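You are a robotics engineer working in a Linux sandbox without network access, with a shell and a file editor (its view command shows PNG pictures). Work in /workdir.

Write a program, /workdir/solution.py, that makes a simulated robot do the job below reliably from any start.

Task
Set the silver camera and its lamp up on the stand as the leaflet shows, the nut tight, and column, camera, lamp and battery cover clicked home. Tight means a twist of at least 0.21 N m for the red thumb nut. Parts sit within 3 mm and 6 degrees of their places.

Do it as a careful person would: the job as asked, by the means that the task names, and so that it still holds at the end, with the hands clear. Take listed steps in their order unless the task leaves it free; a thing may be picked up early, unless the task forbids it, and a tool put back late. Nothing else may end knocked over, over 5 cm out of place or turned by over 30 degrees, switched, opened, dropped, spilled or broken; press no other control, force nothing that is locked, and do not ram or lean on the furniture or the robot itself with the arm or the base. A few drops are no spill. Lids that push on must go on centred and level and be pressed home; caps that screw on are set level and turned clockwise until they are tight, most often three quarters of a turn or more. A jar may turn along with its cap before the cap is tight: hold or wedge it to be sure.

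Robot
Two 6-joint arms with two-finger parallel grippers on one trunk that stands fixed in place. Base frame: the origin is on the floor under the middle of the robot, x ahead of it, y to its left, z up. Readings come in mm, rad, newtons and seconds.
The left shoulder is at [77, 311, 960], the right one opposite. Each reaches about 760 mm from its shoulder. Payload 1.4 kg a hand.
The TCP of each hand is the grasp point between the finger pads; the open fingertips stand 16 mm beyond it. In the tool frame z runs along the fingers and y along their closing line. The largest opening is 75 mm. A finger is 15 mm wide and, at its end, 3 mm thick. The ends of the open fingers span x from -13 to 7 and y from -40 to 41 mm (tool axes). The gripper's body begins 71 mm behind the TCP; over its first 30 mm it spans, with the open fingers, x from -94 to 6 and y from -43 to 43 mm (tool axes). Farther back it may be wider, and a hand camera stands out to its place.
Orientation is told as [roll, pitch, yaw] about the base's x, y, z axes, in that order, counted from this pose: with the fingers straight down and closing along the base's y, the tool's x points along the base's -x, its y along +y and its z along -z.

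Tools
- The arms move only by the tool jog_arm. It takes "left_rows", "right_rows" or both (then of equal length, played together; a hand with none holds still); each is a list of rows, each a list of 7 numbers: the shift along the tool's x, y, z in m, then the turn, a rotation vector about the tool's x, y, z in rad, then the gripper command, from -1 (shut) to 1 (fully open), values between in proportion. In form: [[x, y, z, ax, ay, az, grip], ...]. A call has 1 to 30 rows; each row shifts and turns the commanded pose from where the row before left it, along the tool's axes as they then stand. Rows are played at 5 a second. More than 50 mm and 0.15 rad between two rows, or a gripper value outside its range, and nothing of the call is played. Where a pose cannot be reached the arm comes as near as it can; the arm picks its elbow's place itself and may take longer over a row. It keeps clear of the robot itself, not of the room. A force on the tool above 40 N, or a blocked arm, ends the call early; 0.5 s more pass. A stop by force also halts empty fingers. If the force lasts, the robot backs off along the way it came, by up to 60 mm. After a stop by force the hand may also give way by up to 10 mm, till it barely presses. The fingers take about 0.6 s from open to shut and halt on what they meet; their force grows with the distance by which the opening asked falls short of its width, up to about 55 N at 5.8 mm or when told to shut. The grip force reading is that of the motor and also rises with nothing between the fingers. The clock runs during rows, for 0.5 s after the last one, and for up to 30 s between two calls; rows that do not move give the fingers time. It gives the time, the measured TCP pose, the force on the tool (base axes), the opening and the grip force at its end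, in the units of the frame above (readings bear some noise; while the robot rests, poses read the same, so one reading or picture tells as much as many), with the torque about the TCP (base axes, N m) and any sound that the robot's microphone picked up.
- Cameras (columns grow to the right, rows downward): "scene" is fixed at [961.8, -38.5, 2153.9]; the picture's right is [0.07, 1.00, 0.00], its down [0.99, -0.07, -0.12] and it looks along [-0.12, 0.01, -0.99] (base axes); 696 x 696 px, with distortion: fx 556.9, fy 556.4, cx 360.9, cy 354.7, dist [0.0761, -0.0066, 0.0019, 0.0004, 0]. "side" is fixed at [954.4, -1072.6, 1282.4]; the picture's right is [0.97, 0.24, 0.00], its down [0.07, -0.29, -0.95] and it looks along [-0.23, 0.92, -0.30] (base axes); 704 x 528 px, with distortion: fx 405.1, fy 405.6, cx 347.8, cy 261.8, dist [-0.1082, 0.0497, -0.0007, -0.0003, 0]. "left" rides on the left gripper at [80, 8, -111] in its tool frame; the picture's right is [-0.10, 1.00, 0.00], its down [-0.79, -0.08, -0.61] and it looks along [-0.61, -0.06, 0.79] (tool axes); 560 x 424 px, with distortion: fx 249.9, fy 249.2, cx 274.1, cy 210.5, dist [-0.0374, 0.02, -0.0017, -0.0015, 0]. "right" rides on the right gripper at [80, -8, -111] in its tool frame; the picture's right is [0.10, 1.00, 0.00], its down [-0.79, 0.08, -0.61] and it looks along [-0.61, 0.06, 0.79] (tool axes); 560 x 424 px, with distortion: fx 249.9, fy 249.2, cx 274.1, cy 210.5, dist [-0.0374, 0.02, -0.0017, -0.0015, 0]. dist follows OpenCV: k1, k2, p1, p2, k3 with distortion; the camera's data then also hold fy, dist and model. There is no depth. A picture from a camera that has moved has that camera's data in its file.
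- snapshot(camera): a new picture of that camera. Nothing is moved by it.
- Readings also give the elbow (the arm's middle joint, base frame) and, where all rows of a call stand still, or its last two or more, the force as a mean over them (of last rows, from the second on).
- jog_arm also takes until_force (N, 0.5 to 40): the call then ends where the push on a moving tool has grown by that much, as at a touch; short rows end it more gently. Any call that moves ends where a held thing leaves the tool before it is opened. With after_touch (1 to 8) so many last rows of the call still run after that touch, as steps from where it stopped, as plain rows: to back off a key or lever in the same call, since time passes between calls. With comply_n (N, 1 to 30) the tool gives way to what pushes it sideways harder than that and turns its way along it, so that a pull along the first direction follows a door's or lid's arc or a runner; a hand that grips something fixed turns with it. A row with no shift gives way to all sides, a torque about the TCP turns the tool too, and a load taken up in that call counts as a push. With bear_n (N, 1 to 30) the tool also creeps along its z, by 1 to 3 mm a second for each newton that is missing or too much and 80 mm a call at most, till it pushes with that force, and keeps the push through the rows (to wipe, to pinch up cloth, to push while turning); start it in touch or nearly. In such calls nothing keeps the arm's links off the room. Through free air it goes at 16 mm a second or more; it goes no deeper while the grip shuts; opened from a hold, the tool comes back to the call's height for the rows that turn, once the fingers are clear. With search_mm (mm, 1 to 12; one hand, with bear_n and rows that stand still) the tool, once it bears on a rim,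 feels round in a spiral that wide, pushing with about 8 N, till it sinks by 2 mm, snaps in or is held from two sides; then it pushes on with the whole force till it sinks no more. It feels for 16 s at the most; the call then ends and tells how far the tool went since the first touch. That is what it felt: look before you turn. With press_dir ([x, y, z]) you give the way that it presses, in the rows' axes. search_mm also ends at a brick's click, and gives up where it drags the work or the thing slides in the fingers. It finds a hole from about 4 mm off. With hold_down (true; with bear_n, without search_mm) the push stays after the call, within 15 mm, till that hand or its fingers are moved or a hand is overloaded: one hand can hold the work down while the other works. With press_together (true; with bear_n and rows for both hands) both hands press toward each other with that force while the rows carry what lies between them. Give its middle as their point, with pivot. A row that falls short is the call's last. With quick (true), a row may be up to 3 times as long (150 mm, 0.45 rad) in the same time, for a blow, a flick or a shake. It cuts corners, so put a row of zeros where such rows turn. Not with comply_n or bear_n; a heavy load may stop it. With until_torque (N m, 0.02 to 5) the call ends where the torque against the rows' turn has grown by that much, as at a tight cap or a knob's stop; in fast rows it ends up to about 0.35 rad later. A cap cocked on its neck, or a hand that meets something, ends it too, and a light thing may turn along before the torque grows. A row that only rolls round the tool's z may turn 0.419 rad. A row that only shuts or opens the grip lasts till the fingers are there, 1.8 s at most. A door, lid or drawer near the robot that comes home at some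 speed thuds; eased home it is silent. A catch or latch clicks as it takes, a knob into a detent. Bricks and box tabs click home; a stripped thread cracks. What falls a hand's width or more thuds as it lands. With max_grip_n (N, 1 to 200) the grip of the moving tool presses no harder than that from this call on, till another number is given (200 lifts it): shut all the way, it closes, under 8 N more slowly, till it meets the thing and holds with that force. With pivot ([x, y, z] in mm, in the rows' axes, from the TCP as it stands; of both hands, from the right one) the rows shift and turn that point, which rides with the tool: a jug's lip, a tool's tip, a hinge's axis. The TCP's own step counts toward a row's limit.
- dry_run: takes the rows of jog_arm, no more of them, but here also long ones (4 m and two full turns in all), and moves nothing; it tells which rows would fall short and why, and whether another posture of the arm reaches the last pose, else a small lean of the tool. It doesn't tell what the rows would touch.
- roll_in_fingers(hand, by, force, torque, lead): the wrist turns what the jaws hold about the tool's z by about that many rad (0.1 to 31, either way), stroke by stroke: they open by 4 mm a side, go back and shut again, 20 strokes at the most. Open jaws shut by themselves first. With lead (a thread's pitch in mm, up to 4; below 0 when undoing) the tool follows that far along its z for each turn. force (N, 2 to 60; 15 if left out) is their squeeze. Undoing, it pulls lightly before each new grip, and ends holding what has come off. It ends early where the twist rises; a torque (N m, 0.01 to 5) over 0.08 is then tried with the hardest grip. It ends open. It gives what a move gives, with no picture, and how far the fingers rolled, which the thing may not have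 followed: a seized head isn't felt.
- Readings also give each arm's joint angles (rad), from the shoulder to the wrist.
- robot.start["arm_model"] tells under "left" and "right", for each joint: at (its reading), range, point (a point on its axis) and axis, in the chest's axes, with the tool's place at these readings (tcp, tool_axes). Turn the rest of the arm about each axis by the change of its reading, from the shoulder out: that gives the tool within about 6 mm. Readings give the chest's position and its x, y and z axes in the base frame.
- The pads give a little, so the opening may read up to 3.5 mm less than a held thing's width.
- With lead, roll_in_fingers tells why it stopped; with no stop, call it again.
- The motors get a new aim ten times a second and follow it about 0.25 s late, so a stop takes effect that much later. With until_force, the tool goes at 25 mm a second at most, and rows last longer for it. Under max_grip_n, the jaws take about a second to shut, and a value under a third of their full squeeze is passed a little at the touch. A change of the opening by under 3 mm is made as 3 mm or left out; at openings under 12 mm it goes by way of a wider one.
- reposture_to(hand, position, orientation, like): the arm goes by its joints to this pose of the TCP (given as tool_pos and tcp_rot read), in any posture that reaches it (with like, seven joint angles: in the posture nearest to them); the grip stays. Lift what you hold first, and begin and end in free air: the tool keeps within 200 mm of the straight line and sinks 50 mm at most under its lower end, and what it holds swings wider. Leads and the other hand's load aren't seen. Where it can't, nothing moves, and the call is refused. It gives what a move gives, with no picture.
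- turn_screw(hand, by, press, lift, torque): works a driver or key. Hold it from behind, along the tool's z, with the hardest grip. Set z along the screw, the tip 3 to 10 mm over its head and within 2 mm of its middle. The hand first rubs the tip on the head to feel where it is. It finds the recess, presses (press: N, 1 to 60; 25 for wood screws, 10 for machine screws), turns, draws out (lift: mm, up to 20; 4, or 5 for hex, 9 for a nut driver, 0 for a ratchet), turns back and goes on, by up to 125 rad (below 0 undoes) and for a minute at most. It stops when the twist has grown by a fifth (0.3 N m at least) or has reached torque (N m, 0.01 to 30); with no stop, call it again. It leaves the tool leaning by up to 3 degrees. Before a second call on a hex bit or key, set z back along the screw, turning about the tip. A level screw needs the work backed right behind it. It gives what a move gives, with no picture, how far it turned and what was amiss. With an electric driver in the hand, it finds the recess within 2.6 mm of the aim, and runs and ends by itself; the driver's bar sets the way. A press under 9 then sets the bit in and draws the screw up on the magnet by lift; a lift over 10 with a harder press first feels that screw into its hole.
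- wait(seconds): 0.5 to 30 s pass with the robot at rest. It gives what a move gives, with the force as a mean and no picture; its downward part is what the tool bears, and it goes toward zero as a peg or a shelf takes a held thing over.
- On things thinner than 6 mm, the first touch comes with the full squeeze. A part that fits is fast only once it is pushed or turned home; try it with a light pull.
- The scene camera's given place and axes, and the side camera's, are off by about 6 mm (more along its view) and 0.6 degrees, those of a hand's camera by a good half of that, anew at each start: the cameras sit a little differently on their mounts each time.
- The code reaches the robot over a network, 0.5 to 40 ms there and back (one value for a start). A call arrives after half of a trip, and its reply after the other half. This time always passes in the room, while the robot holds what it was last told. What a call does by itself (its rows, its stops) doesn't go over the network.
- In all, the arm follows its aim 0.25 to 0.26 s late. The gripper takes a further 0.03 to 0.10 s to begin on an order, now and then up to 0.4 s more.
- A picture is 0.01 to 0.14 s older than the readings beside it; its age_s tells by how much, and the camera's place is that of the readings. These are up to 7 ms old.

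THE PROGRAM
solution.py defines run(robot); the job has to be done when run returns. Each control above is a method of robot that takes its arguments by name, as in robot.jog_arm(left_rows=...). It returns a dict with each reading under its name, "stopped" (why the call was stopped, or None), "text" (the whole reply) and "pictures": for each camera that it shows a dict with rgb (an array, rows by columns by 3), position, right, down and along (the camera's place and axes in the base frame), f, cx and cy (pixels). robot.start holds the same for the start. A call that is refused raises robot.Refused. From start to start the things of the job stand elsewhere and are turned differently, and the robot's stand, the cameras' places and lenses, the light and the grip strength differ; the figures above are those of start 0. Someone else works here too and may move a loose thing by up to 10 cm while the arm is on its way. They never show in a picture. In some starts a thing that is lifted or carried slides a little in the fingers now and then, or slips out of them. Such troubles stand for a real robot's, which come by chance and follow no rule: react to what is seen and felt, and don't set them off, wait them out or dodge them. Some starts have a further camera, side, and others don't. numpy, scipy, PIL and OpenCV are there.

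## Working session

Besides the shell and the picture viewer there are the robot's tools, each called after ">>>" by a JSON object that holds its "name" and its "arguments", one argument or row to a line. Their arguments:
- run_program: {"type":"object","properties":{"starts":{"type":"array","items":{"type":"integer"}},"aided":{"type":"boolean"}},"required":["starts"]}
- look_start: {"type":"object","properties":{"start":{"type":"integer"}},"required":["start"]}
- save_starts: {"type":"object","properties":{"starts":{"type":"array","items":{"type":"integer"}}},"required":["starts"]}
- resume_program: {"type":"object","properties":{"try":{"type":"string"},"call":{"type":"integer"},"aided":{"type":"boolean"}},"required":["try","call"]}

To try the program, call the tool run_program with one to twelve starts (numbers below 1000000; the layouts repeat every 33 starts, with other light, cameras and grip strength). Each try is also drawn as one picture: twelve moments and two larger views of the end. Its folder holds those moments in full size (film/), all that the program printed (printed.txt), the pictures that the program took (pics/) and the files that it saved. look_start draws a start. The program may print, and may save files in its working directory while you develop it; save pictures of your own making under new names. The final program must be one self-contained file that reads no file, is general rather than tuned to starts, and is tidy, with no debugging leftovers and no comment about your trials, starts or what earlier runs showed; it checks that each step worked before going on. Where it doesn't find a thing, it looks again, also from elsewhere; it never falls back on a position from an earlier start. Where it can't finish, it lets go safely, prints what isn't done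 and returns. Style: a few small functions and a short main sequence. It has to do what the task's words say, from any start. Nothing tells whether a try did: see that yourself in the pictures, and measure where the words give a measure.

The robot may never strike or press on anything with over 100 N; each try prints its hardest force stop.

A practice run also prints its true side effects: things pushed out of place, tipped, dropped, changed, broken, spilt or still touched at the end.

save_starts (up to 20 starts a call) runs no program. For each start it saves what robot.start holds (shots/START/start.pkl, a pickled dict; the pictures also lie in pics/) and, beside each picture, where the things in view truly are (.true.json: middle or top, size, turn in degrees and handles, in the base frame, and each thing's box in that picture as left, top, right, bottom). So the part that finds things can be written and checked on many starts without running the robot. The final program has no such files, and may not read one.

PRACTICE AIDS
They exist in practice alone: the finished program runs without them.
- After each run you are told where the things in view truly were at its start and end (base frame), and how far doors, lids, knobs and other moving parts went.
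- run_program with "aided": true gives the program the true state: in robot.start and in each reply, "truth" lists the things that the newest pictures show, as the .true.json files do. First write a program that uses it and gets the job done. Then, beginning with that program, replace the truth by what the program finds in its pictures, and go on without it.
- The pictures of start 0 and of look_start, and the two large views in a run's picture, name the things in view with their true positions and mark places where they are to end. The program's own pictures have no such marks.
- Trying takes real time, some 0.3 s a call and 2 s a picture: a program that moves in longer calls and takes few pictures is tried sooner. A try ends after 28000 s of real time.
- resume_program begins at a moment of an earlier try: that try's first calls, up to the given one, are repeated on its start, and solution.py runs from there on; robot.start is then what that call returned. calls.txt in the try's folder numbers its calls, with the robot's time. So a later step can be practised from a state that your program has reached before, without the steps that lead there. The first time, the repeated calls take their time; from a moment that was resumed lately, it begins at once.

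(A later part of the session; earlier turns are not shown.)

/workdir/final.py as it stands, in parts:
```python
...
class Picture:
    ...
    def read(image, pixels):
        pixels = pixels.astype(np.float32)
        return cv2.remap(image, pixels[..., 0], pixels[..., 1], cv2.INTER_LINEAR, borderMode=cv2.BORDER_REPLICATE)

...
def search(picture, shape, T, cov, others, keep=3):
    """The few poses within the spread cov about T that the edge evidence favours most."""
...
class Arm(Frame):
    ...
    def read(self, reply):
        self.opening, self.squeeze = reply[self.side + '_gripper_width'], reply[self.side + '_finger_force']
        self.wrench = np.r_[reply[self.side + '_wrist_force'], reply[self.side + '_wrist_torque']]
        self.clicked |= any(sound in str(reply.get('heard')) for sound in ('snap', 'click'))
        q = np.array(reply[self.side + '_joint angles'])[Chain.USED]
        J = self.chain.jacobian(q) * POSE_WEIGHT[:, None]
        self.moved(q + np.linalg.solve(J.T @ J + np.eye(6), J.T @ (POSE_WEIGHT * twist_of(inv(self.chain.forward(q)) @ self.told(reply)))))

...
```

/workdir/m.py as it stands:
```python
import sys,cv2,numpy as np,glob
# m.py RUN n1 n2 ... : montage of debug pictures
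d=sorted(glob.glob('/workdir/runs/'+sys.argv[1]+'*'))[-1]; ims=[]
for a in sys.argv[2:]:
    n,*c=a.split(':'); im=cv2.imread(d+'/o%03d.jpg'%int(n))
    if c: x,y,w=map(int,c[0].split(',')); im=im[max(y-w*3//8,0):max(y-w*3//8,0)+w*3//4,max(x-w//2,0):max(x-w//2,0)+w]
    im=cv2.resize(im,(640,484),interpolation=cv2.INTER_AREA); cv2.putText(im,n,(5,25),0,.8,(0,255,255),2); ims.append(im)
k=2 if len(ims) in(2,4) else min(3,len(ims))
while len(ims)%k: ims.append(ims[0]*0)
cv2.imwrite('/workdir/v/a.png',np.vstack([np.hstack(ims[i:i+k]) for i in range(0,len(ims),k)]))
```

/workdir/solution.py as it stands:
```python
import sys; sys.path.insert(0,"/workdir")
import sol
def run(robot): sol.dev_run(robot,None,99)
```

```bash
cd /workdir && sed -n 880,1258p runs/071_start140/log.txt | grep -v -E "^     settled|^   go |fit (bracket|column|nut|cover|camera|foot|filter)" | sed 's/^ *//; s/ True / T /; s/ False / F /; s/\(\.[0-9]\)[0-9][0-9]*\([] ]\)/\1\2/g; s/-0\.0/0/g; s/0\.0\([] ]\)/0\1/g' | grep -v -E "^(group|fit) lamp" | cut -c1-110 | head -135; rm -f v/a.png; python m.py 071_start140 115 116 117 118 119 120
```

```text
fit diffuser T q 0.7 n 119 s 0.5 [2.6 -0.1 0.2 -0.1 -1.4 -0.1]
pic o116 call 795
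watch 566 seen 0.8 across 0.7 [-112.4 -118.5 -62.9]
fit diffuser T q 0.5 n 180 s 4.2 [-12.7 -0.2 2.7 0.4 6.2 0.2]
pic o117 call 799
fit diffuser T q 0.7 n 127 s 0.6 [0.1 0 0 0 0 -0.1]
pic o118 call 800
lined 99 [0.1 -0.4 99.2 -0.7 0.3 0.7] [0.9 1.1 1.1]
lined 86.3 [0.3 0.1 84.5 -0.2 0.4 0.3] [1.0 1.1 1.2]
lined 73.5 [-0.1 0.1 72.4 -0.6 0.3 0.4] [1.0 1.2 1.2]
fit diffuser T q 0.5 n 204 s 1.0 [-1.0 -0.3 0.3 -0.2 0.1 0.2]
pic o119 call 815
group cover q 0.7 n 186 s 1.2 [0.4 0.3 -0.1 0.1 0.1 0]
fit diffuser T q 0.6 n 126 s 0.8 [0.1 0.2 0 0 0 -0.1]
pic o120 call 816
lined 60.7 [-0.8 0.8 60.1 0 0.3 -0.1] [0.5 0.7 0.7]
lower [0.4 1.2 59.9 0.6 -0.1 -0.2] [5.3 -0.5 2.0]
feel 0 [0.7 1.3 60.1 0.4 -0.3 -0.1] [-4.6 2.9 2.8]
feel 1 [2.4 0.5 60.7 0.4 -0.4 -0.3] [1.1 0 5.3]
feel 2 [1.5 1.8 60.9 0.5 -0.4 -0.1] [-0.9 -1.2 4.5]
fit diffuser T q 0.5 n 196 s 2.2 [-1.3 -1.3 -1.3 -0.4 0.2 0.3]
pic o121 call 829
group cover q 0.6 n 169 s 1.5 [-0.2 0.3 -0.6 0.1 0 -0.1]
fit diffuser T q 0.6 n 128 s 0.8 [0 0.1 0 0 0 -0.1]
pic o122 call 830
feel 3 [0.3 -0.4 59.4 0 -0.2 0] [-2.3 1.5 3.9]
feel 4 [-0.2 1.8 58.7 0.3 -0.2 0.1] [0.5 0.3 8.7]
feel 5 [1.1 1.5 60.1 0.4 -0.5 -0.1] [1.5 1.7 6.2]
fit diffuser T q 0.6 n 202 s 0.6 [0.4 -0.3 -0.3 0 -0.3 0.1]
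pic o123 call 835
group cover q 0.7 n 171 s 1.2 [0.2 0.3 -0.6 0.1 0 0]
fit diffuser T q 0.6 n 127 s 0.4 [0 0 0 0 0 -0.1]
pic o124 call 836
lined 60.7 [0.3 0.3 60 -0.1 -0.3 -0.1] [0.3 0.3 0.3]
lower [0.9 0.6 59.8 0 -0.5 0.2] [5.7 -1.4 2.4]
feel 0 [1.4 0.2 59.8 -0.2 -0.3 -0.1] [-5.5 1.5 2.1]
feel 1 [1.1 0.1 59.6 0.2 -0.2 -0.3] [5.7 -2.5 5.7]
feel 2 [0.2 0.7 59.5 0.3 -0.2 -0.2] [3.4 -0.9 6.2]
fit diffuser T q 0.5 n 204 s 0.9 [0.2 -0.5 0.2 -0.1 0 0.1]
pic o125 call 847
group cover q 0.7 n 170 s 0.6 [-0.2 0.3 -0.1 0 0 0]
fit diffuser T q 0.6 n 127 s 0.4 [0 0 0 0 0 0]
pic o126 call 848
feel 3 [0.7 -0.1 60 0.2 -0.3 -0.1] [-1.4 1.4 5.4]
feel 4 [0.5 1.3 60.3 0.4 -0.4 -0.1] [-4.3 -0.1 3.6]
feel 5 [0.6 -0.5 60.7 0.1 -0.2 -0.2] [-1.8 1.8 3.5]
watch 575 seen 0.6 across 0.7 [-112.4 -118.4 -62.8]
fit diffuser T q 0.6 n 185 s 0.7 [0.3 -0.3 -0.3 -0.1 0.1 0.1]
pic o127 call 855
fit diffuser T q 0.7 n 127 s 0.5 [0.1 0 0 0 0 -0.1]
pic o128 call 856
lined 83.5 [0.3 -0.2 84.7 -0.4 0.3 -0.1] [0.8 1.0 1.0]
lined 72.1 [1.5 2.0 74.8 0.3 0 -0.1] [0.9 1.1 1.1]
fit diffuser T q 0.5 n 204 s 0.9 [0.4 -1.0 0.1 -0.2 -0.1 0]
pic o129 call 867
group cover q 0.6 n 171 s 0.6 [0.1 0.2 -0.3 0.1 0 0]
fit diffuser T q 0.6 n 127 s 0.6 [0.1 0.1 0 0 0 -0.1]
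pic o130 call 868
lined 60.7 [0.4 -0.7 62.1 -0.5 -0.2 0.2] [0.2 0.2 0.2]
lower [1.4 2.3 60.1 0.7 -0.4 -0.3] [-2.2 0.8 2.1]
feel 0 [2.2 1.5 59.9 0 -0.3 -0.1] [-4.6 2.0 3.3]
feel 1 [0.6 0.2 60 0 -0.4 0.1] [5.4 -2.3 4.4]
feel 2 [1.2 2.1 59.7 0.5 -0.2 -0.1] [-6.5 2.2 2.1]
fit diffuser T q 0.5 n 196 s 0.5 [0.1 0.1 -0.1 0 0 0]
pic o131 call 875
group cover q 0.7 n 189 s 1.6 [-0.4 0.9 -0.4 0.1 0 -0.1]
fit diffuser T q 0.5 n 127 s 0.5 [0 -0.1 0 0 0 0]
pic o132 call 876
feel 3 [1.4 2.3 60.5 0.8 -0.3 -0.3] [5.7 -1.6 5.4]
feel 4 [1.8 1.8 60.7 0.6 -0.5 0] [2.3 -0.5 5.6]
feel 5 [-0.3 -1.3 60.9 -0.5 0.1 0] [-3.3 0.1 3.3]
fit diffuser T q 0.5 n 198 s 1.4 [-0.8 -0.6 0 -0.1 -0.1 0]
pic o133 call 884
group cover q 0.7 n 174 s 1.1 [-0.3 0.8 -0.3 0.1 0 -0.1]
fit diffuser T q 0.6 n 128 s 0.7 [0 0.2 0 0 0 -0.1]
pic o134 call 885
lined 60.7 [1.0 -0.9 61.4 0.2 0.2 -0.6] [0.5 0.6 0.5]
lower [0.4 -2.9 59.4 -0.1 -0.2 -0.1] [4.5 -1.3 3.6]
lower [0.8 -3.2 58.8 0.1 -0.4 -0.4] [-0.1 0 3.6]
feel 0 [-10.4 -10.7 34.1 -3.5 3.0 1.0] [0.3 0.5 1.5]
TROUBLE the diffuser does not go in call 899
fit diffuser T q 0.7 n 127 s 0.7 [2.0 -0.2 0.1 -0.1 -1.1 -0.2]
pic o135 call 900
ROUTE diffuser 0.5 left 3 [3.2 -2.5 85.0] [0.9 0 -0.4]
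fit diffuser T q 0.8 n 121 s 1.5 [7.7 -0.5 -0.2 -0.3 -4.5 0]
pic o136 call 906
watch 568 seen 0.8 across 0.7 [-109.5 -132.2 -62.9]
fit diffuser T q 0.5 n 193 s 4.5 [-9.4 -0.7 -0.1 0.2 5.0 -0.3]
pic o137 call 910
fit diffuser T q 0.7 n 128 s 0.4 [0 0 0 0 0 0]
pic o138 call 911
lined 99 [0 0.8 98.3 -0.2 0.3 0.4] [0.5 0.7 0.7]
lined 85.7 [0.4 0 84.9 -0.6 0 0.3] [0.7 1.0 1.0]
lined 73.2 [0.1 0.2 72.1 -0.3 0.2 0] [0.9 1.1 1.1]
fit diffuser T q 0.5 n 238 s 1.7 [-0.6 -0.6 1.3 0 0.3 0.3]
pic o139 call 927
group cover q 0.7 n 160 s 1.8 [0 -0.2 1.1 -0.1 0.1 0]
fit diffuser T q 0.6 n 127 s 0.5 [0.1 0.1 0 0 0 0]
pic o140 call 928
lined 60.7 [-0.3 -0.6 59.7 0.1 0.3 0] [0.3 0.4 0.4]
lower [2.0 0.4 59.1 0.5 -0.3 -0.3] [1.0 -0.2 2.9]
lower [3.4 1.5 59.1 0.6 -0.7 -0.1] [0.9 -1.2 3.8]
feel 0 [4.1 0.9 59.5 0.4 -0.6 -0.2] [-5.7 1.6 2.5]
fit diffuser T q 0.5 n 223 s 0.9 [-0.7 0 -0.2 -0.1 0 0.3]
pic o141 call 940
group cover q 0.7 n 172 s 1.0 [0.3 -0.6 0.2 -0.1 0.1 0]
fit diffuser T q 0.6 n 128 s 0.5 [0 0.1 0 0 0 0]
pic o142 call 941
lined 60.7 [0.7 0.1 59.6 -0.1 0 0] [0.3 0.3 0.3]
lower [1.5 2.1 59.1 0.6 -0.3 -0.1] [5.2 -2.4 1.9]
lower [2.1 2.3 59.4 0.8 -0.6 0.1] [3.4 -0.8 1.9]
feel 0 [3.0 1.4 59.1 -0.1 -0.1 -0.2] [-5.3 1.9 2.7]
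feel 1 [2.6 0.9 59.1 0.6 -0.5 -0.3] [5.3 -2.9 5.0]
feel 2 [0.3 -0.9 59.6 0.1 -0.1 -0.2] [-3.9 0 3.0]
fit diffuser T q 0.5 n 228 s 1.0 [-0.7 -0.2 -0.5 -0.1 0.2 0.1]
pic o143 call 953
group cover q 0.7 n 176 s 1.0 [-0.1 0.2 -0.4 0 0 0]
fit diffuser T q 0.6 n 128 s 0.5 [0 0 0 0 0 0]
pic o144 call 954
feel 3 [-1.0 -0.5 58.8 -0.1 0.1 0.1] [0.1 0.7 7.3]
feel 4 [1.7 0.1 58.7 0.3 -0.5 -0.3] [0.2 2.3 6.2]
feel 5 [2.6 0 59.2 0.3 -0.6 -0.5] [-2.9 0.2 2.8]
watch 578 seen 0.8 across 0.7 [-112.4 -118.5 -62.8]
fit diffuser T q 0.6 n 187 s 1.1 [0.7 -0.7 0.6 -0.1 0 0.2]
pic o145 call 961
fit diffuser T q 0.7 n 126 s 0.6 [0.1 0.1 0 0 0 -0.1]
pic o146 call 962
lined 84.8 [1.2 0.5 86.3 0.1 0.1 0] [0.8 1.0 1.0]
lined 72.7 [0.1 1.0 72.7 -0.1 0.2 0.2] [0.9 1.1 1.1]
fit diffuser T q 0.5 n 208 s 0.9 [-0.2 -0.7 0.4 -0.2 0 0.1]
pic o147 call 978
group cover q 0.7 n 171 s 3.2 [-0.2 2.2 -0.9 0.4 0 0]
fit diffuser T q 0.6 n 127 s 0.8 [0 0.2 0 0 0 -0.1]
pic o148 call 979
lined 60.7 [-0.5 0.3 60.9 0.2 0.1 -0.1] [0.5 0.6 0.6]
```

View /workdir/v/a.png

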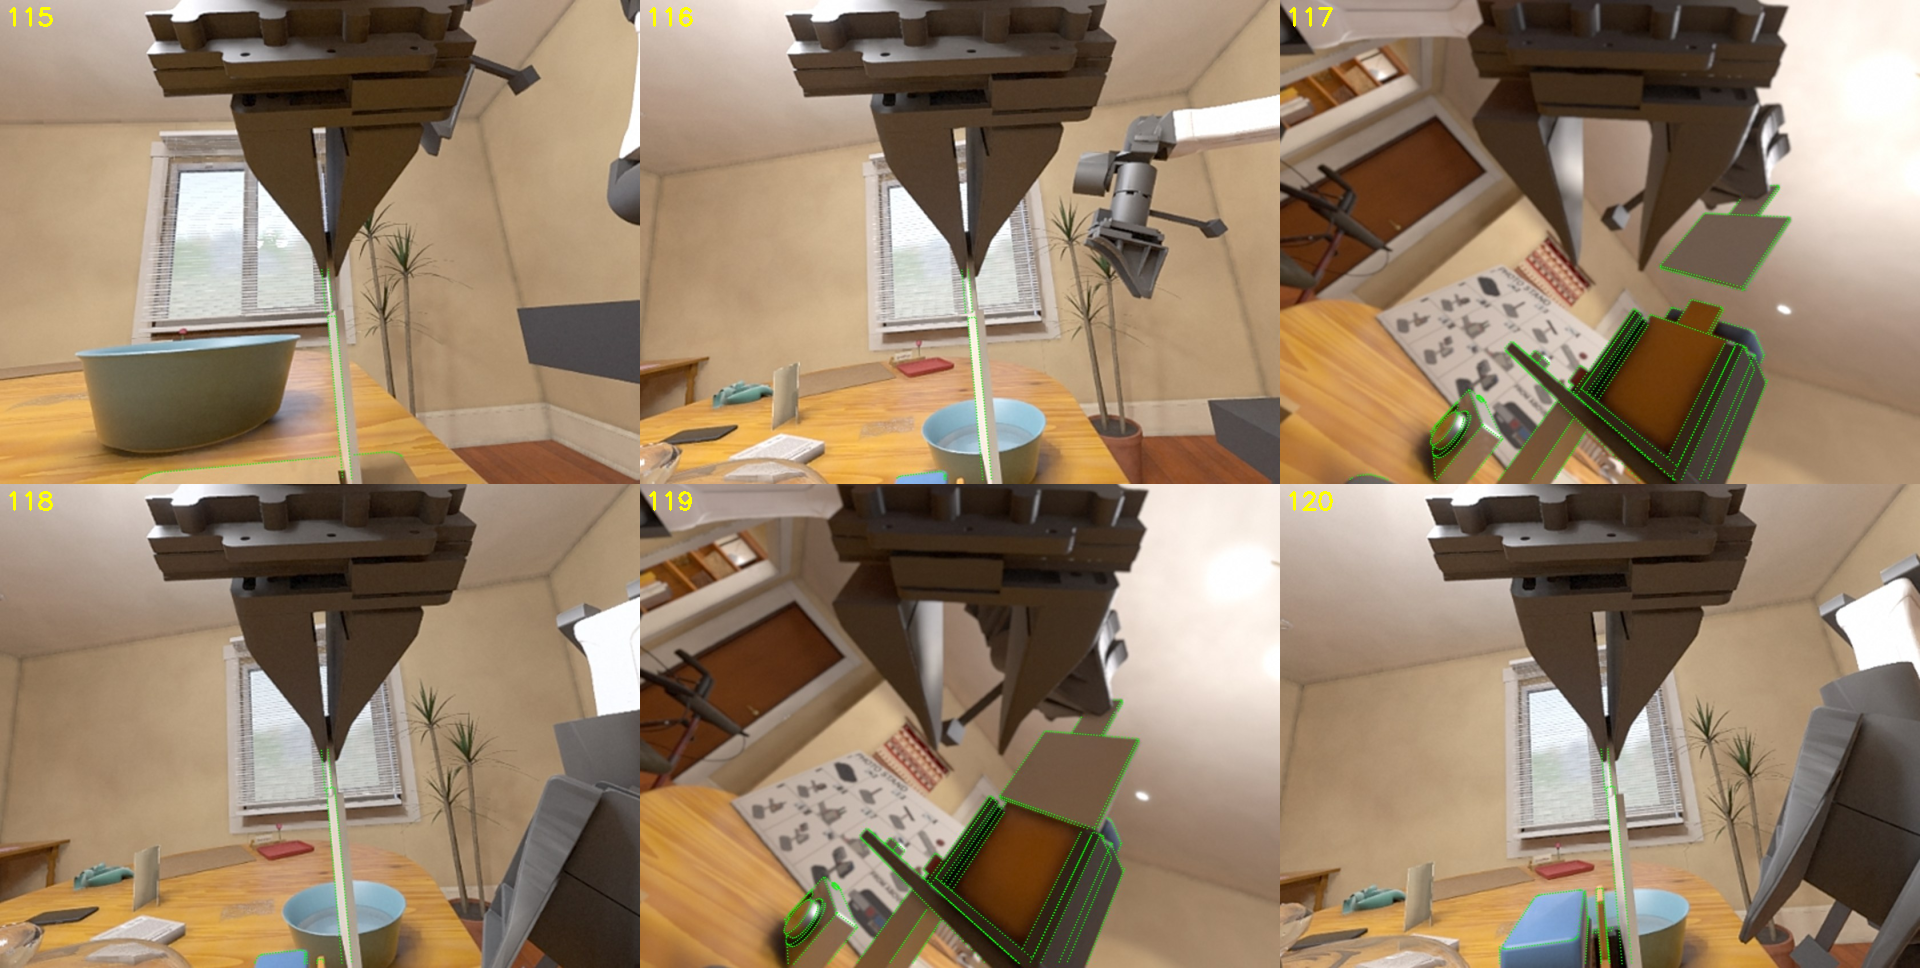

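```bash
cd /workdir && rm -f v/a.png; python - <<'E'
import cv2; print(cv2.imread('/workdir/runs/071_start140/o120.jpg').shape)
E
python m.py 071_start140 115:590,640,500 120:590,690,400 119:760,520,400 124:590,690,400; cat src/c_vision.py | sed -n 60,198p
```

```text
(848, 1120, 3)
    def edges_at(self, pixels, tangent, shade, blur):
        direction = (np.arctan2(-tangent[..., 0], tangent[..., 1]) * (8 / np.pi) + 16.5).astype(int) + 8 * (shade < 0)
        return self.pick(self.evidence(blur), pixels, (direction & np.where(shade == 0, 7, 15)) + 8 * (shade != 0)) * np.float32(.01)

    def crests(self):
        """Edge strength in 24 layers: 8 directions of any shade, then 16 that tell dark from bright."""
        xx, xy, yy = (cv2.GaussianBlur((a * b).mean(2), (0, 0), .7) for a, b in ((self.gx, self.gx), (self.gx, self.gy), (self.gy, self.gy)))
        strength = np.sqrt(np.hypot(xx - yy, 2 * xy))
        direction = np.arctan2(2 * xy, xx - yy) / 2
        crest = (strength / (cv2.dilate(strength, np.ones((3, 3))) + 1e-3)) ** 2
        strength = crest * strength ** 2 / (strength ** 2 + self.level ** 2) * self.valid
        gx, gy = self.gx.mean(2), self.gy.mean(2)
        layers = [cv2.convertScaleAbs(strength * np.cos(direction - k * np.pi / 8) ** 8, alpha=250) for k in range(8)]
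        return layers + [layers[k % 8] * (gx * np.cos(k * np.pi / 8) + gy * np.sin(k * np.pi / 8) > 0) for k in range(16)]

    @functools.lru_cache(14)
    def evidence(self, blur):
        """The crests, blurred, in per cent of a perfect edge."""
        gain = .4 * np.sqrt(1 + blur ** 2 / 1.2)
        return np.array([cv2.convertScaleAbs(cv2.GaussianBlur(np.float32(layer), (0, 0), blur), alpha=gain) for layer in self.crests])


class Outline:
    """Sample points on the visible edges of a shape at pose T (camera frame); others are (shape, pose, margin)."""

    def __init__(self, picture, shape, T, others=(), step=2.5):
        eye = inv(T)[:3, 3]
        rays = unit(eye - (shape.a + shape.b) / 2)
        f1, f2 = (shape.n1 * rays).sum(1), (shape.n2 * rays).sum(1)
        seen = np.where(shape.smooth > 0, f1 * f2 < 0, np.maximum(f1, f2) > .08)
        a, b = apply(T, shape.a), apply(T, shape.b)
        length = np.linalg.norm(picture.project(b) - picture.project(a), axis=1).clip(max=800) / step
        counts = np.ceil(length).astype(int) * (seen & (np.minimum(a[:, 2], b[:, 2]) > 15) & (length > .2))
        index = np.repeat(np.arange(len(counts)), counts)
        fraction = (np.arange(len(index)) - np.repeat(np.cumsum(counts) - counts, counts) + .5) / counts[index]
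        points, rim = shape.edge_points(index, fraction, eye)
        keep = picture.inside(picture.project(apply(T, points)))
        keep[keep] = ~shape.hides(eye, points[keep] + unit(eye - points[keep]) * (.3 + 2 * shape.bevel[index[keep], None]), -.2)
        for other, place, margin in others:
            keep[keep] = ~other.hides(inv(place)[:3, 3], apply(inv(place) @ T, points[keep]), margin)
        self.index, self.fraction, self.points = index[keep], fraction[keep], points[keep]
        index = self.index
        self.shade = shape.shade[index]
        self.weight = (shape.weight * length / counts.clip(min=1))[index] * np.where(rim[keep] | (self.shade != 0), 1, .6)
        seen_at = apply(T, self.points)
        self.pixels = picture.project(seen_at)
        self.tangent = unit(picture.project(b[index]) - picture.project(a[index]))
        self.normal = self.tangent[:, ::-1] * [1, -1]
        lens = np.zeros((len(index), 2, 3))
        lens[:, 0, 0] = lens[:, 1, 1] = 1
        lens[:, :, 2] = -seen_at[:, :2] / seen_at[:, 2:]
        lens = (lens * picture.K[0, 0] / seen_at[:, 2, None, None]) @ T[:3, :3]
        self.flow = np.concatenate([lens, np.cross(self.points[:, None], lens)], 2)
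        self.J = np.einsum('ni,nij->nj', self.normal, self.flow)

    def __len__(self):
        return len(self.index)

    def offsets(self, picture, reach):
        """For each sample, how far along its normal the likeliest edge lies, and how clear that edge is."""
        steps = np.arange(-2 * reach - 1, 2 * reach + 1.1, .5)
        line = self.pixels[:, None] + steps[None, :, None] * self.normal[:, None]
        gx, gy = (sum(picture.read(g, line + s * self.tangent[:, None]) for s in (-1.3, 0, 1.3)) / 3
                  for g in (picture.gx, picture.gy))
        across = gx * self.normal[:, None, :1] + gy * self.normal[:, None, 1:]
        along = gx * self.tangent[:, None, :1] + gy * self.tangent[:, None, 1:]
        size = np.sqrt((across ** 2).mean(2))
        clear = (size ** 2 - 3 * (along ** 2).mean(2)).clip(min=0) * (across.mean(2) * self.shade[:, None] >= 0)
        clear = clear / (clear + picture.read(picture.level, self.pixels[None]).T ** 2)
        left, mid, right = size[:, :-2], size[:, 1:-1], size[:, 2:]
        place = steps[1:-1] + .25 * (right - left) / (2 * mid - left - right).clip(min=1e-6)
        merit = ((mid >= left) & (mid > right)) * clear[:, 1:-1] * mid ** .3 * np.exp(-.5 * (steps[1:-1] / reach) ** 2)
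        rows, best = np.arange(len(self)), merit.argmax(1)
        found = merit[rows, best] > 0
        return np.where(found, place[rows, best], 0), clear[rows, best + 1] * found


def search(picture, shape, T, cov, others, keep=3):
    """The few poses within the spread cov about T that the edge evidence favours most."""
    line = Outline(picture, shape, T, others)
    if len(line) < 8:
        return []
    some = slice(None, None, len(line) // 150 + 1)
    flow, weight, rng = line.flow[some], line.weight[some] / line.weight[some].sum(), np.random.default_rng(0)
    metric = np.einsum('nij,nik->jk', flow, flow) / len(flow)
    root = np.linalg.cholesky(cov + spread(*[.01] * 6))
    sizes, axes = np.linalg.eigh(root.T @ metric @ root)
    sizes, axes = np.sqrt(sizes.clip(min=1e-9)), root @ axes
    if sizes.max() < .8:
        return [T]
    blur = 1 if sizes.max() < 3 else 2 if sizes.max() < 10 else 3
    count = int(np.clip(np.prod(np.maximum(1, 3 * sizes / blur)) * 6, 300, 12000))
    draws = rng.normal(size=(count, 6)) * 1.2 * (sizes > .4 * blur)
    for blur, width in ((blur, blur), (min(blur, 2), .6 * blur), (1, .6), (1, 0)):
        twists = (draws @ axes.T).astype(np.float32)
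        pixels = line.pixels[some].astype(np.float32) + (twists @ flow.reshape(-1, 6).T.astype(np.float32)).reshape(len(draws), -1, 2)
        merit = picture.edges_at(pixels, line.tangent[some], line.shade[some], blur) @ weight - .004 * (draws ** 2).sum(1)
        best = []
        for i in np.argsort(-merit)[:400]:
            if len(best) < (12 if width else keep) and all(np.linalg.norm((draws[i] - b) * sizes) > 1.5 * blur for b in best):
                best.append(draws[i])
        draws = np.repeat(best, 80, 0)
        draws += rng.normal(size=draws.shape) * np.minimum(width / sizes, .7) * (np.arange(len(draws)) % 80 > 0)[:, None]
    return [T @ expand(axes @ b) for b in best]


class Fit:
    """A shape's pose (camera frame) drawn onto the edges of a picture, from a start near it and a prior."""

    def __init__(self, picture, shape, T, prior, cov, others):
        stiffness = np.linalg.inv(cov + spread(*[.01] * 6))
        self.quality = self.merit = self.amount = 0
        self.T, self.info = T, np.zeros((6, 6))
        for reach in (2, 1.5, 1, 1):
            line = Outline(picture, shape, self.T, others)
            if len(line) < 8:
                return
            offset, clear = line.offsets(picture, reach)
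            off_prior, step = twist_of(inv(prior) @ self.T), np.zeros(6)
            for _ in range(4):
                agree = 1 / (1 + ((offset - line.J @ step) / (.5 * reach)) ** 2) ** 2
                weight = line.weight * clear * agree / PIXEL_NOISE ** 2
                self.info = line.J.T @ (weight[:, None] * line.J)
                pull = line.J.T @ (weight * offset)
                step = np.linalg.solve(self.info + stiffness, pull - stiffness @ off_prior)
            self.T = self.T @ expand(step)
        self.pull = pull - self.info @ step
        self.line, self.offset, self.trust = line, offset - line.J @ step, weight
        self.amount = line.weight.sum()
        self.quality = (line.weight * clear * np.exp(-.5 * (self.offset / .8) ** 2)).sum() / self.amount
        off_prior = twist_of(inv(prior) @ self.T)
        self.surprise = np.sqrt(off_prior @ stiffness @ off_prior)
        self.merit = self.quality - .004 * self.surprise ** 2


def locate(picture, shape, prior, cov, others=()):
    fits = [Fit(picture, shape, T, prior, cov, others) for T in search(picture, shape, prior, cov, others)]
    return max(fits, key=lambda fit: fit.merit, default=None)
```

View /workdir/v/a.png

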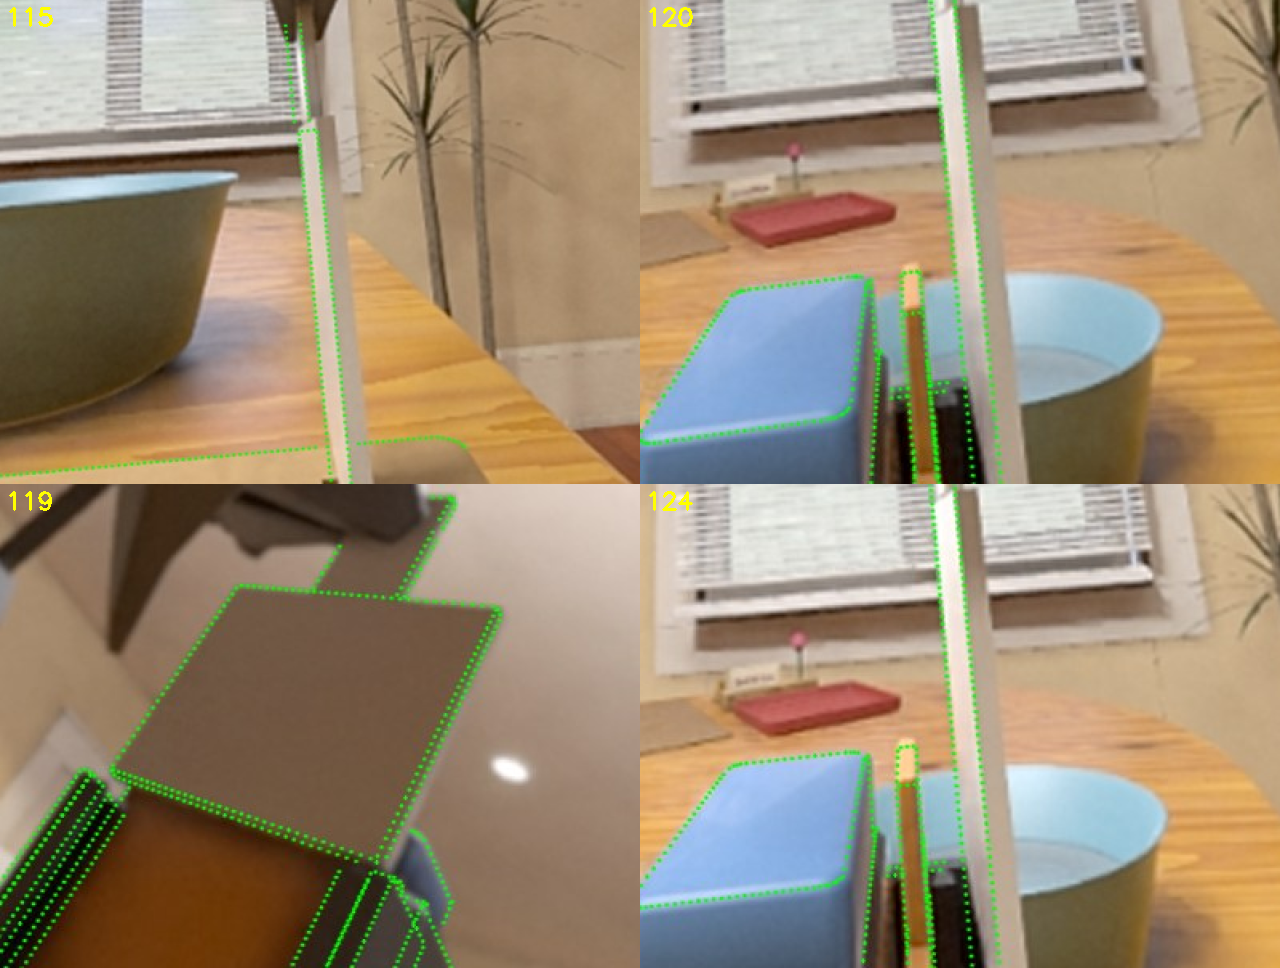

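```bash
cd /workdir && cat src/i_world.py src/b_hand.py; cat src/f_belief.py
```

```text
# ---------------------------------------------------------------- the bench as the robot knows it

ON_TABLE = spread(1, 1, .1, .05, .05, 1)
IN_PLAY = spread(.1, .1, 0, 0, 0, 1.2)
IN_SLOT = spread(1, 1, .3, 2.5, 2.5, 1)
FIT_FLOOR = spread(.12, .12, .12, .1, .1, .1)
MISSING, ROUGH, SURE = range(3)


class Part(Frame):
    def __init__(self, belief, name):
        super().__init__(belief, None, np.eye(4), np.zeros((6, 6)))
        self.name, self.shape, self.kind = name, SHAPES[name], KINDS[name]
        self.known, self.seat, self.misses = MISSING, None, np.empty((0, 3))

    def centre(self):
        return apply(self.place(), self.shape.middle)

    def root(self):
        return self.parent.root() if isinstance(self.parent, Part) else self

    def missed_from(self, eyes):
        """How often taking the part has failed with the hand's camera at about these places."""
        return np.exp(-(cdist(eyes, self.misses) / 60) ** 2).sum(1)

    def sliding(self, slid):
        """The spread of a held part that may have slid by about so many mm between the pads."""
        return adjoint(inv(self.T)) @ spread(slid, .1 + slid / 20, slid, .3 + slid / 5, 2.5 * slid, .3 + slid / 5) @ adjoint(inv(self.T)).T

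    def jostle(self, length):
        """Allow that the part, with what it stands on, has been pushed by about so many mm."""
        root = self.root()
        root.loosen(root.sliding(length / 3) if root.parent else lying(root.name, root.shape, root.T, length, length * .8))
        if root.name == 'holder':
            self.loosen(IN_SLOT)

    def lay(self, T, known):
        """Put the part on the table; once found, it may be knocked over. The foot's front is taken to be the side that faces the robot."""
        if self.name == 'foot' and T[0, 1] < 0:
            T = T @ turn(Z, 180)
        self.reset(None, T, lying(self.name, self.shape, T, 3, 2))
        self.known = known
        if known == SURE:
            self.kind = self.kind._replace(rests=KINDS[self.name].rests + AFTER_A_FALL.get(self.name, []))


def coloured(picture, part, T, others):
    """Whether a red or blue part, at the pose T in the camera's frame, has its colour wherever the picture is light enough to tell."""
    tone, points = part.kind.tone, apply(T, core(part.shape))
    pixels = picture.project(points[View(picture, np.eye(4), []).shows(points, others)])
    pixels = pixels[picture.pick(picture.rgb.max(2), pixels) > 55]
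    return tone not in ('red', 'blue') or len(pixels) < 8 or picture.pick(picture.tone(tone), pixels).mean() > .12


class Bench:
    def __init__(self, robot):
        self.robot, self.belief, self.scenery, self.spots = robot, Belief(), [], []
        trunk = Frame(self.belief, None, np.eye(4), spread(8, 8, .1, .01, .01, .6))
        self.arms = self.left, self.right = [Arm(robot, trunk, side) for side in ('left', 'right')]
        self.left.other, self.right.other = self.right, self.left
        self.kit = {key: Part(self.belief, key.rstrip('2')) for key in (
            'foot holder bracket lamp camera cover nut battery battery2 column filter diffuser').split()}
        self.foot = self.kit['foot']
        self.scene = Frame(self.belief, None, Picture(robot.start['pictures']['scene']).told, spread(6, 6, 6, .3, .3, .5))
        for name, T in IN_HOLDER.items():
            self.kit[name].reset(self.kit['holder'], T, IN_SLOT)
            self.kit[name].known = SURE
        for arm in self.arms:
            self.fit_mount(arm, Picture(robot.start['pictures'][arm.side]))

    def known(self, least):
        return [p for p in self.kit.values() if min(p.known, p.root().known) >= least]

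    @property
    def parts(self):
        return self.known(ROUGH)

    def touched(self):
        """Allow that the stand has shifted a little on the table, and that the bracket has turned in its play."""
        self.foot.loosen(ON_TABLE)
        if self.kit['bracket'].parent is self.foot:
            self.kit['bracket'].loosen(IN_PLAY)

    def whole(self, part):
        """The shape of a part with all that rides on it."""
        shape = Shape()
        for p in sorted(self.kit.values(), key=lambda p: p is not part):
            if p.rides_on(part):
                shape.add(p.shape, inv(part.place()) @ p.place())
        return shape.done()

    def around(self, *but):
        """What may hide something, but for these parts and what rides on them."""
        return [(shape, T, 1) for shape, T in self.scenery] + [
            (p.shape, p.place(), 1) for p in self.parts if not any(p.rides_on(b) for b in but)]

    def fit_mount(self, arm, picture):
        """Find how the hand camera sits, from the outline of the fingers."""
        fingers = Shape()
        for shape, T in gripper(np.eye(4), arm.opening)[:2]:
            fingers.add(shape, T)
        fingers.done().solids = []
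        prior, _, cov = self.belief.relative(arm.camera, arm)
        fit = locate(picture, fingers, prior, cov)
        if fit and fit.quality > .2:
            self.belief.measure(arm.camera, arm, fit.T, fit.info, fit.pull, FIT_FLOOR)

    def hands(self, own=None, *holders):
        """The hands and arms as things that hide others. Best known are a camera's own hand and the one that holds the part."""
        pieces = [(shape, T, 1.5 if arm in (own, *holders) else 6) for arm in self.arms for shape, T in gripper(arm.place(), arm.opening)]
        return pieces + [(shape, T, 0) for arm in self.arms if arm is not own for shape, T in body(arm)[3:]]

    def occluders(self, camera, but):
        things = [(p.shape, p.place(), -.1 if p.parent in but or any(b.parent is p for b in but) else 1) for p in self.parts if p not in but]
        view = inv(camera.place())
        return [(shape, view @ T, margin) for shape, T, margin in self.hands(camera.parent, *[b.parent for b in but]) + things + self.around(*self.parts)]

    def snapshot(self, name):
        return Picture(self.robot.snapshot(camera=name)['pictures'][name])

    def fit_part(self, picture, camera, part):
        """Fit a part and tell whether it is there. One picture tells little of its distance; a held part may have slid."""
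        prior, _, cov = self.belief.relative(camera, part)
        others, ray = self.occluders(camera, [part]), np.r_[part.shape.middle - inv(prior)[:3, 3], 0, 0, 0]
        along = np.outer(unit(ray), unit(ray))
        fit = locate(picture, part.shape, prior, cov + 2 * FIT_FLOOR, others)
        for slid in (4, 10) if fit and isinstance(part.parent, Arm) else ():
            across = np.linalg.inv(np.linalg.inv(cov + part.sliding(slid)) + along * 25 / slid ** 2)
            wider = fit.merit < .6 - slid / 40 and locate(picture, part.shape, prior, across, others)
            if wider and wider.amount > 25 and wider.quality > max(fit.merit + .15, .33) and coloured(picture, part, wider.T, others):
                log('   SLID', part.name, slid, '%.2f -> %.2f' % (fit.quality, wider.quality), sc(inv(prior) @ wider.T))
                part.loosen(part.sliding(slid))
                fit = wider
        good = (bool(fit) and fit.quality > .28 + .02 * max(20 - fit.amount, 0) and fit.amount > 10 and fit.surprise < 6
                and (isinstance(part.parent, Arm) or fit.quality > .5 or coloured(picture, part, fit.T, others)))
        if fit and fit.amount and (not good or fit.surprise > 2 or part.parent): log('   fit', part.name, good, 'q %.2f n %d s %.1f' % (fit.quality, fit.amount, fit.surprise), twist_of(inv(prior) @ fit.T) / [1, 1, 1, DEG, DEG, DEG])
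        if good:
            self.belief.measure(camera, part, fit.T, fit.info, fit.pull, FIT_FLOOR + along * (ray @ ray) * (.2 / part.shape.radius) ** 2)
        return good

    def extents(self, picture, camera, parts):
        """How much of each part's outline a picture should show, the largest first."""
        sizes = {p: Outline(picture, p.shape, inv(camera.place()) @ p.place(), self.occluders(camera, [p])).weight.sum() for p in parts}
        return {p: sizes[p] for p in sorted(parts, key=sizes.get, reverse=True) if sizes[p] > 10}

    def fit_group(self, picture, camera, least=ROUGH):
        """Find the camera's rough place from all standing parts at once."""
        sizes = self.extents(picture, camera, [p for p in self.known(least) if not p.root().parent])
        if sum(sizes.values()) < 80:
            return False
        anchor, group = next(iter(sizes)), Shape()
        for p in sizes:
            group.add(p.shape, inv(anchor.place()) @ p.place())
        prior, _, cov = self.belief.relative(camera, anchor)
        fit = locate(picture, group.done(), prior, cov, self.occluders(camera, list(sizes)))
        if fit: log('   group', anchor.name, 'q %.2f n %d s %.1f' % (fit.quality, fit.amount, fit.surprise), twist_of(inv(prior) @ fit.T) / [1, 1, 1, DEG, DEG, DEG])
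        if not fit or fit.quality < .2:
            return False
        self.belief.measure(camera, anchor, fit.T, fit.info, fit.pull, spread(1.5, 1.5, 1.5, .5, .5, .5))
        return True

    def look(self, arm, group=False):
        """Take a picture and fit the parts in it. It returns the view, and doubts what should show but does not."""
        picture = self.snapshot(arm.side)
        placed = group and self.fit_group(picture, arm.camera)
        sizes = self.extents(picture, arm.camera, self.known(SURE))
        seen = [p for p in sizes if self.fit_part(picture, arm.camera, p)]
        for root in {p.root() for p in sizes if not p.root().parent}:
            expected, found = (sum(sizes[p] for p in some if p.root() is root) for some in (sizes, seen))
            if expected > 70 and found < .3 * expected:
                log('   DOUBT', root.name)
                root.known = ROUGH
        debug_picture(self, picture, arm.camera)
        view = View(picture, arm.camera.place(), self.hands(arm))
        view.seen, view.placed = seen, placed or bool(seen)
        return view
def box_corners(x0, x1, y0, y1, z0, z1):
    return np.array(list(itertools.product((x0, x1), (y0, y1), (z0, z1))), float)


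def finger_shape(side):
    """One finger in the tool frame, its pad in the plane y = 0."""
    shape, mirror = Shape(), np.array([1, side, 1.])
    sections = [(16.5, 2, -6), (11, 3, -9.4), (-12.7, 7.3, -26), (-35, 16.5, -41), (-49, 22.5, -60), (-58, 23.5, -90)]
    rings = [box_corners(back, 6.6, 0, thick, z, z) * mirror for z, thick, back in sections]
    for a, b in zip(rings, rings[1:]):
        shape.solid(np.r_[a, b])
    shape.solid(box_corners(-94, 6.6, 0, 24, -70, -56) * mirror)
    shape.solid(box_corners(*((-94, -60) if side > 0 else (-30, 6.6)), -38, 0, -70, -59) * mirror)
    outer = [(6.6, 0, 16.5), (6.6, 2, 16.5), (6.6, 7.3, -12.7)] + (
        [(6.6, 22.3, -48.5), (6.6, 23.9, -58)] if side > 0 else [(6.6, 22.9, -50.3), (6.6, 23, -64)])
    inner = [(3.6, 0, 16.5), (-9.4, 0, 11), (-25.5, 0, -12), (-40.6, 0, -35)]
    for line in (np.array(outer) * mirror, np.array(inner) * mirror):
        for a, b in zip(line, line[1:]):
            shape.edge(np.eye(4), a, b, X, X)
    return shape.done()


def palm_shape():
    shape = Shape()
    shape.solid(box_corners(-94, 4, -43, 43, -95, -70))
    shape.solid(box_corners(-76, -12, -32, 32, -205, -95))
    return shape.done()


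FINGERS = {side: finger_shape(side) for side in (1, -1)}
PALM = palm_shape()
MOUNT = {'left': pose([80.3, 8, -110.8], rotation([-.4955, -.5475, 1.601])),
         'right': pose([80.3, -8.3, -111.3], rotation([-.5323, -.4838, 1.4147]))}
MOUNT_SPREAD = spread(2.5, 2.5, 4, .25, .25, .25)


def gripper(T, opening):
    """The pieces of a hand whose tool frame is T."""
    return [(FINGERS[side], T @ shift(y=side * opening / 2)) for side in (1, -1)] + [(PALM, T)]
# ---------------------------------------------------------------- what is believed of every pose (a Kalman filter)

class Belief:
    """The joint uncertainty of all frames; each frame owns a slot of the state and takes its corrections."""
    SIZE = 200

    def __init__(self):
        self.P, self.frames, self.used = np.zeros((self.SIZE, self.SIZE)), [], 0

    def allot(self, frame, cov):
        slot = slice(self.used, self.used + len(cov))
        self.P[slot, slot], self.used = cov, slot.stop
        self.frames.append(frame)
        return slot

    def relative(self, a, b):
        """The pose of b seen from a (None is the room), its dependence on the state, and its covariance."""
        T, H = b.place(), b.jacobian()
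        if a:
            T = inv(a.place()) @ T
            H = H - adjoint(inv(T)) @ a.jacobian()
        return T, H, H @ self.P @ H.T

    def measure(self, a, b, T, info, pull=np.zeros(6), floor=np.zeros((6, 6))):
        """Take in that b, seen from a, is at T, as surely as info says but never surer than floor."""
        damp = np.linalg.inv(np.eye(6) + info @ floor)
        info, pull, step = damp @ info, damp @ pull, np.zeros(self.SIZE)
        for _ in range(2):
            now, H, cov = self.relative(a, b)
            gain = self.P @ H.T @ np.linalg.inv(np.eye(6) + info @ cov)
            change = gain @ (pull + info @ (H @ step - twist_of(inv(T) @ now))) - step
            for frame in self.frames:
                frame.correct(change[frame.slot])
            step += change
        self.P = self.P - gain @ info @ H @ self.P
        self.P = (self.P + self.P.T) / 2


class Frame:
    """A pose that rides on a parent frame, or stands in the room."""

    def __init__(self, belief, parent, T, cov):
        self.belief, self.parent, self.T = belief, parent, T
        self.slot = belief.allot(self, cov)

    def place(self):
        return self.parent.place() @ self.T if self.parent else self.T

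    def jacobian(self):
        J = adjoint(inv(self.T)) @ self.parent.jacobian() if self.parent else np.zeros((6, Belief.SIZE))
        J[:, self.slot] += np.eye(6)
        return J

    def correct(self, step):
        self.T = self.T @ expand(step)

    def loosen(self, cov):
        self.belief.P[self.slot, self.slot] += cov

    def reset(self, parent, T, cov):
        self.parent, self.T = parent, T
        self.belief.P[self.slot, :] = self.belief.P[:, self.slot] = 0
        self.loosen(cov)

    def attach(self, parent):
        """Ride on another frame from now on, staying in place."""
        self.T, H, _ = self.belief.relative(parent, self)
        change = np.eye(Belief.SIZE)
        change[self.slot] = H
        self.belief.P, self.parent = change @ self.belief.P @ change.T, parent

    def rides_on(self, frame):
        return self is frame or bool(self.parent) and self.parent.rides_on(frame)
```

```bash
cd /workdir && python - <<'E'
import glob,re,numpy as np
rows=[]
for f in sorted(glob.glob('runs/0[4-7]*/log.txt')):
    L=open(f).read().split('\n')
    for i,l in enumerate(L):
        m=re.match(r'\s*gripped (filter|diffuser) ([\d.]+)',l)
        if m:
            name,w=m.group(1),float(m.group(2))
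            j=i+1
            while j<len(L) and not re.match(r'==== STEP|\s*gripped',L[j]): j+=1
            seg=L[i:j]; feels=sum('feel' in s for s in seg); lined=sum(re.match(r'\s*lined 60',s) is not None for s in seg)
            fit=next((s for s in seg if re.match(r'\s*fit '+name,s)),None)
            v=np.array(re.search(r'\[(.*)\]',fit).group(1).split(),float) if fit else np.zeros(6)
            rows.append((f[5:17],name,w,lined,feels,v))
for name in('filter','diffuser'):
  for lo,hi in((0,5),(15,25),(55,70)):
    r=[x for x in rows if x[1]==name and lo<x[2]<hi and x[3]]
    if r: print(name,lo,len(r),'tries',np.bincount([x[3] for x in r]).tolist(),'feels>0:',sum(x[4]>0 for x in r))
print()
for x in rows:
    if x[2]<5 and x[3]:
        v=x[5]; h=88 if x[1]=='diffuser' else 73
        print(x[0],x[1][:3],x[3],x[4],'yb %.1f yt %.1f rz %.1f |'%(v[1],v[1]-v[3]*np.pi/180*h,v[5]),end=' ')
E
```

```text
filter 15 59 tries [0, 55, 2, 2] feels>0: 5
diffuser 0 15 tries [0, 11, 2, 0, 0, 1, 0, 0, 1] feels>0: 8
diffuser 15 44 tries [0, 41, 3] feels>0: 10

052_start72/ dif 1 2 yb -0.4 yt -0.4 rz 0.3 | 057_start74/ dif 1 1 yb -0.6 yt -0.4 rz -0.6 | 058_start79/ dif 1 0 yb -0.5 yt -0.3 rz -0.3 | 058_start82/ dif 1 0 yb -0.3 yt 0.0 rz -0.2 | 058_start83/ dif 1 4 yb 2.4 yt 2.4 rz -1.2 | 058_start87/ dif 2 6 yb 2.0 yt 2.5 rz -0.7 | 060_start91/ dif 1 0 yb 0.0 yt 0.0 rz -0.2 | 063_start105 dif 1 3 yb -0.5 yt -0.7 rz 1.1 | 065_start112 dif 1 0 yb -0.5 yt -0.3 rz -0.2 | 065_start115 dif 5 24 yb -0.5 yt -0.3 rz -0.5 | 065_start116 dif 2 4 yb 2.5 yt 2.7 rz -0.9 | 066_start120 dif 1 0 yb 0.1 yt -0.1 rz -0.5 | 066_start121 dif 1 0 yb 0.1 yt 0.1 rz 0.1 | 067_start124 dif 1 0 yb 0.3 yt -0.0 rz -0.3 | 071_start140 dif 8 38 yb 2.0 yt 2.5 rz -0.5 | 
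```

```bash
cd /workdir && cp -r src src_069 && cat sol.py | sed -n 1,200p | grep -n -A45 "def dev_run"; cat ed.py stub.sh
```

```text
90:def dev_run(robot,resume=None,last=99):
91-    robot=Spy(robot)
92-    if resume: B,seats,k0=load(robot,resume)
93-    else:
94-        B=Bench(robot); seats=seats_of(B.kit); k0=-1; find_scenery(B); survey(B); report(B)
95-    steps=[(install,seat) for seat in seats]; steps.insert(3,(fasten,seats[2]))
96-    for k in range(k0,min(len(steps),last+1)):
97-        if k>k0 or not resume: save(B,'%d_%d'%(start_no(),k),seats,k)
98-        log('==== STEP',k,'call',_CALLS[0],time.strftime('%X'),'MB',resource.getrusage(0).ru_maxrss//1024)
99-        if not persist(B,*(steps[k] if k>=0 else (make_room,seats))): print('GAVE UP at step',k); break
100-    with contextlib.suppress(Trouble): hands_off(B)
101-    log('END call',_CALLS[0],time.strftime('%X'))
102-VERBOSE=False
103-def tell(B,seat,label):
104-    B.robot.snapshot(camera='scene'); t={NAMES.get(x['name']):x for x in (B.robot.truth or [])}
105-    if seat.part.name in t and seat.base.name in t:
106-        a,b=t[seat.part.name],t[seat.base.name]; d=turn(Z,-b['yaw'])[:3,:3]@(np.array(a['centre'])-b['centre'])+seat.base.shape.middle-apply(seat.T,seat.part.shape.middle)
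107-        log('  TRUTH',label,inv(seat.T)[:3,:3]@d,'yaw',a['yaw']-b['yaw'],'tilt',a['tilt'],'| believed',sc(inv(seat.place())@seat.part.place()))
108-if os.path.exists('/workdir/TELL'):
109-    _sd,_lu=slide_down,line_up
110-    def slide_down(arm,seat,h):
111-        r=_sd(arm,seat,h); tell(_B[0],seat,'slid'); return r
112-    def line_up(B,arm,seat,h,look):
113-        _B[:]=[B]; r=_lu(B,arm,seat,h,look)
114-        if look: tell(B,seat,'lined')
115-        return r
116-    _B=[]
def sub(p,*pairs):
    p='/workdir/src/'+p.removesuffix('.py')+'.py'; s=open(p).read()
    for a,b in zip(pairs[::2],pairs[1::2]):
        assert a in s,(p,a[:60]); s=s.replace(a,b)
    open(p,'w').write(s)
def cut(p,a,b,new):
    p='/workdir/src/'+p.removesuffix('.py')+'.py'; s=open(p).read(); i=s.index(a); j=s.index(b,i+1) if b else len(s)
    open(p,'w').write(s[:i]+new+s[j:])
#!/bin/bash
# stub.sh [checkpoint] : development stub
printf 'import sys; sys.path.insert(0,"/workdir")\nimport sol\ndef run(robot): sol.dev_run(robot,%s,%s)\n' "${1:-None}" "${2:-99}" > /workdir/solution.py
```

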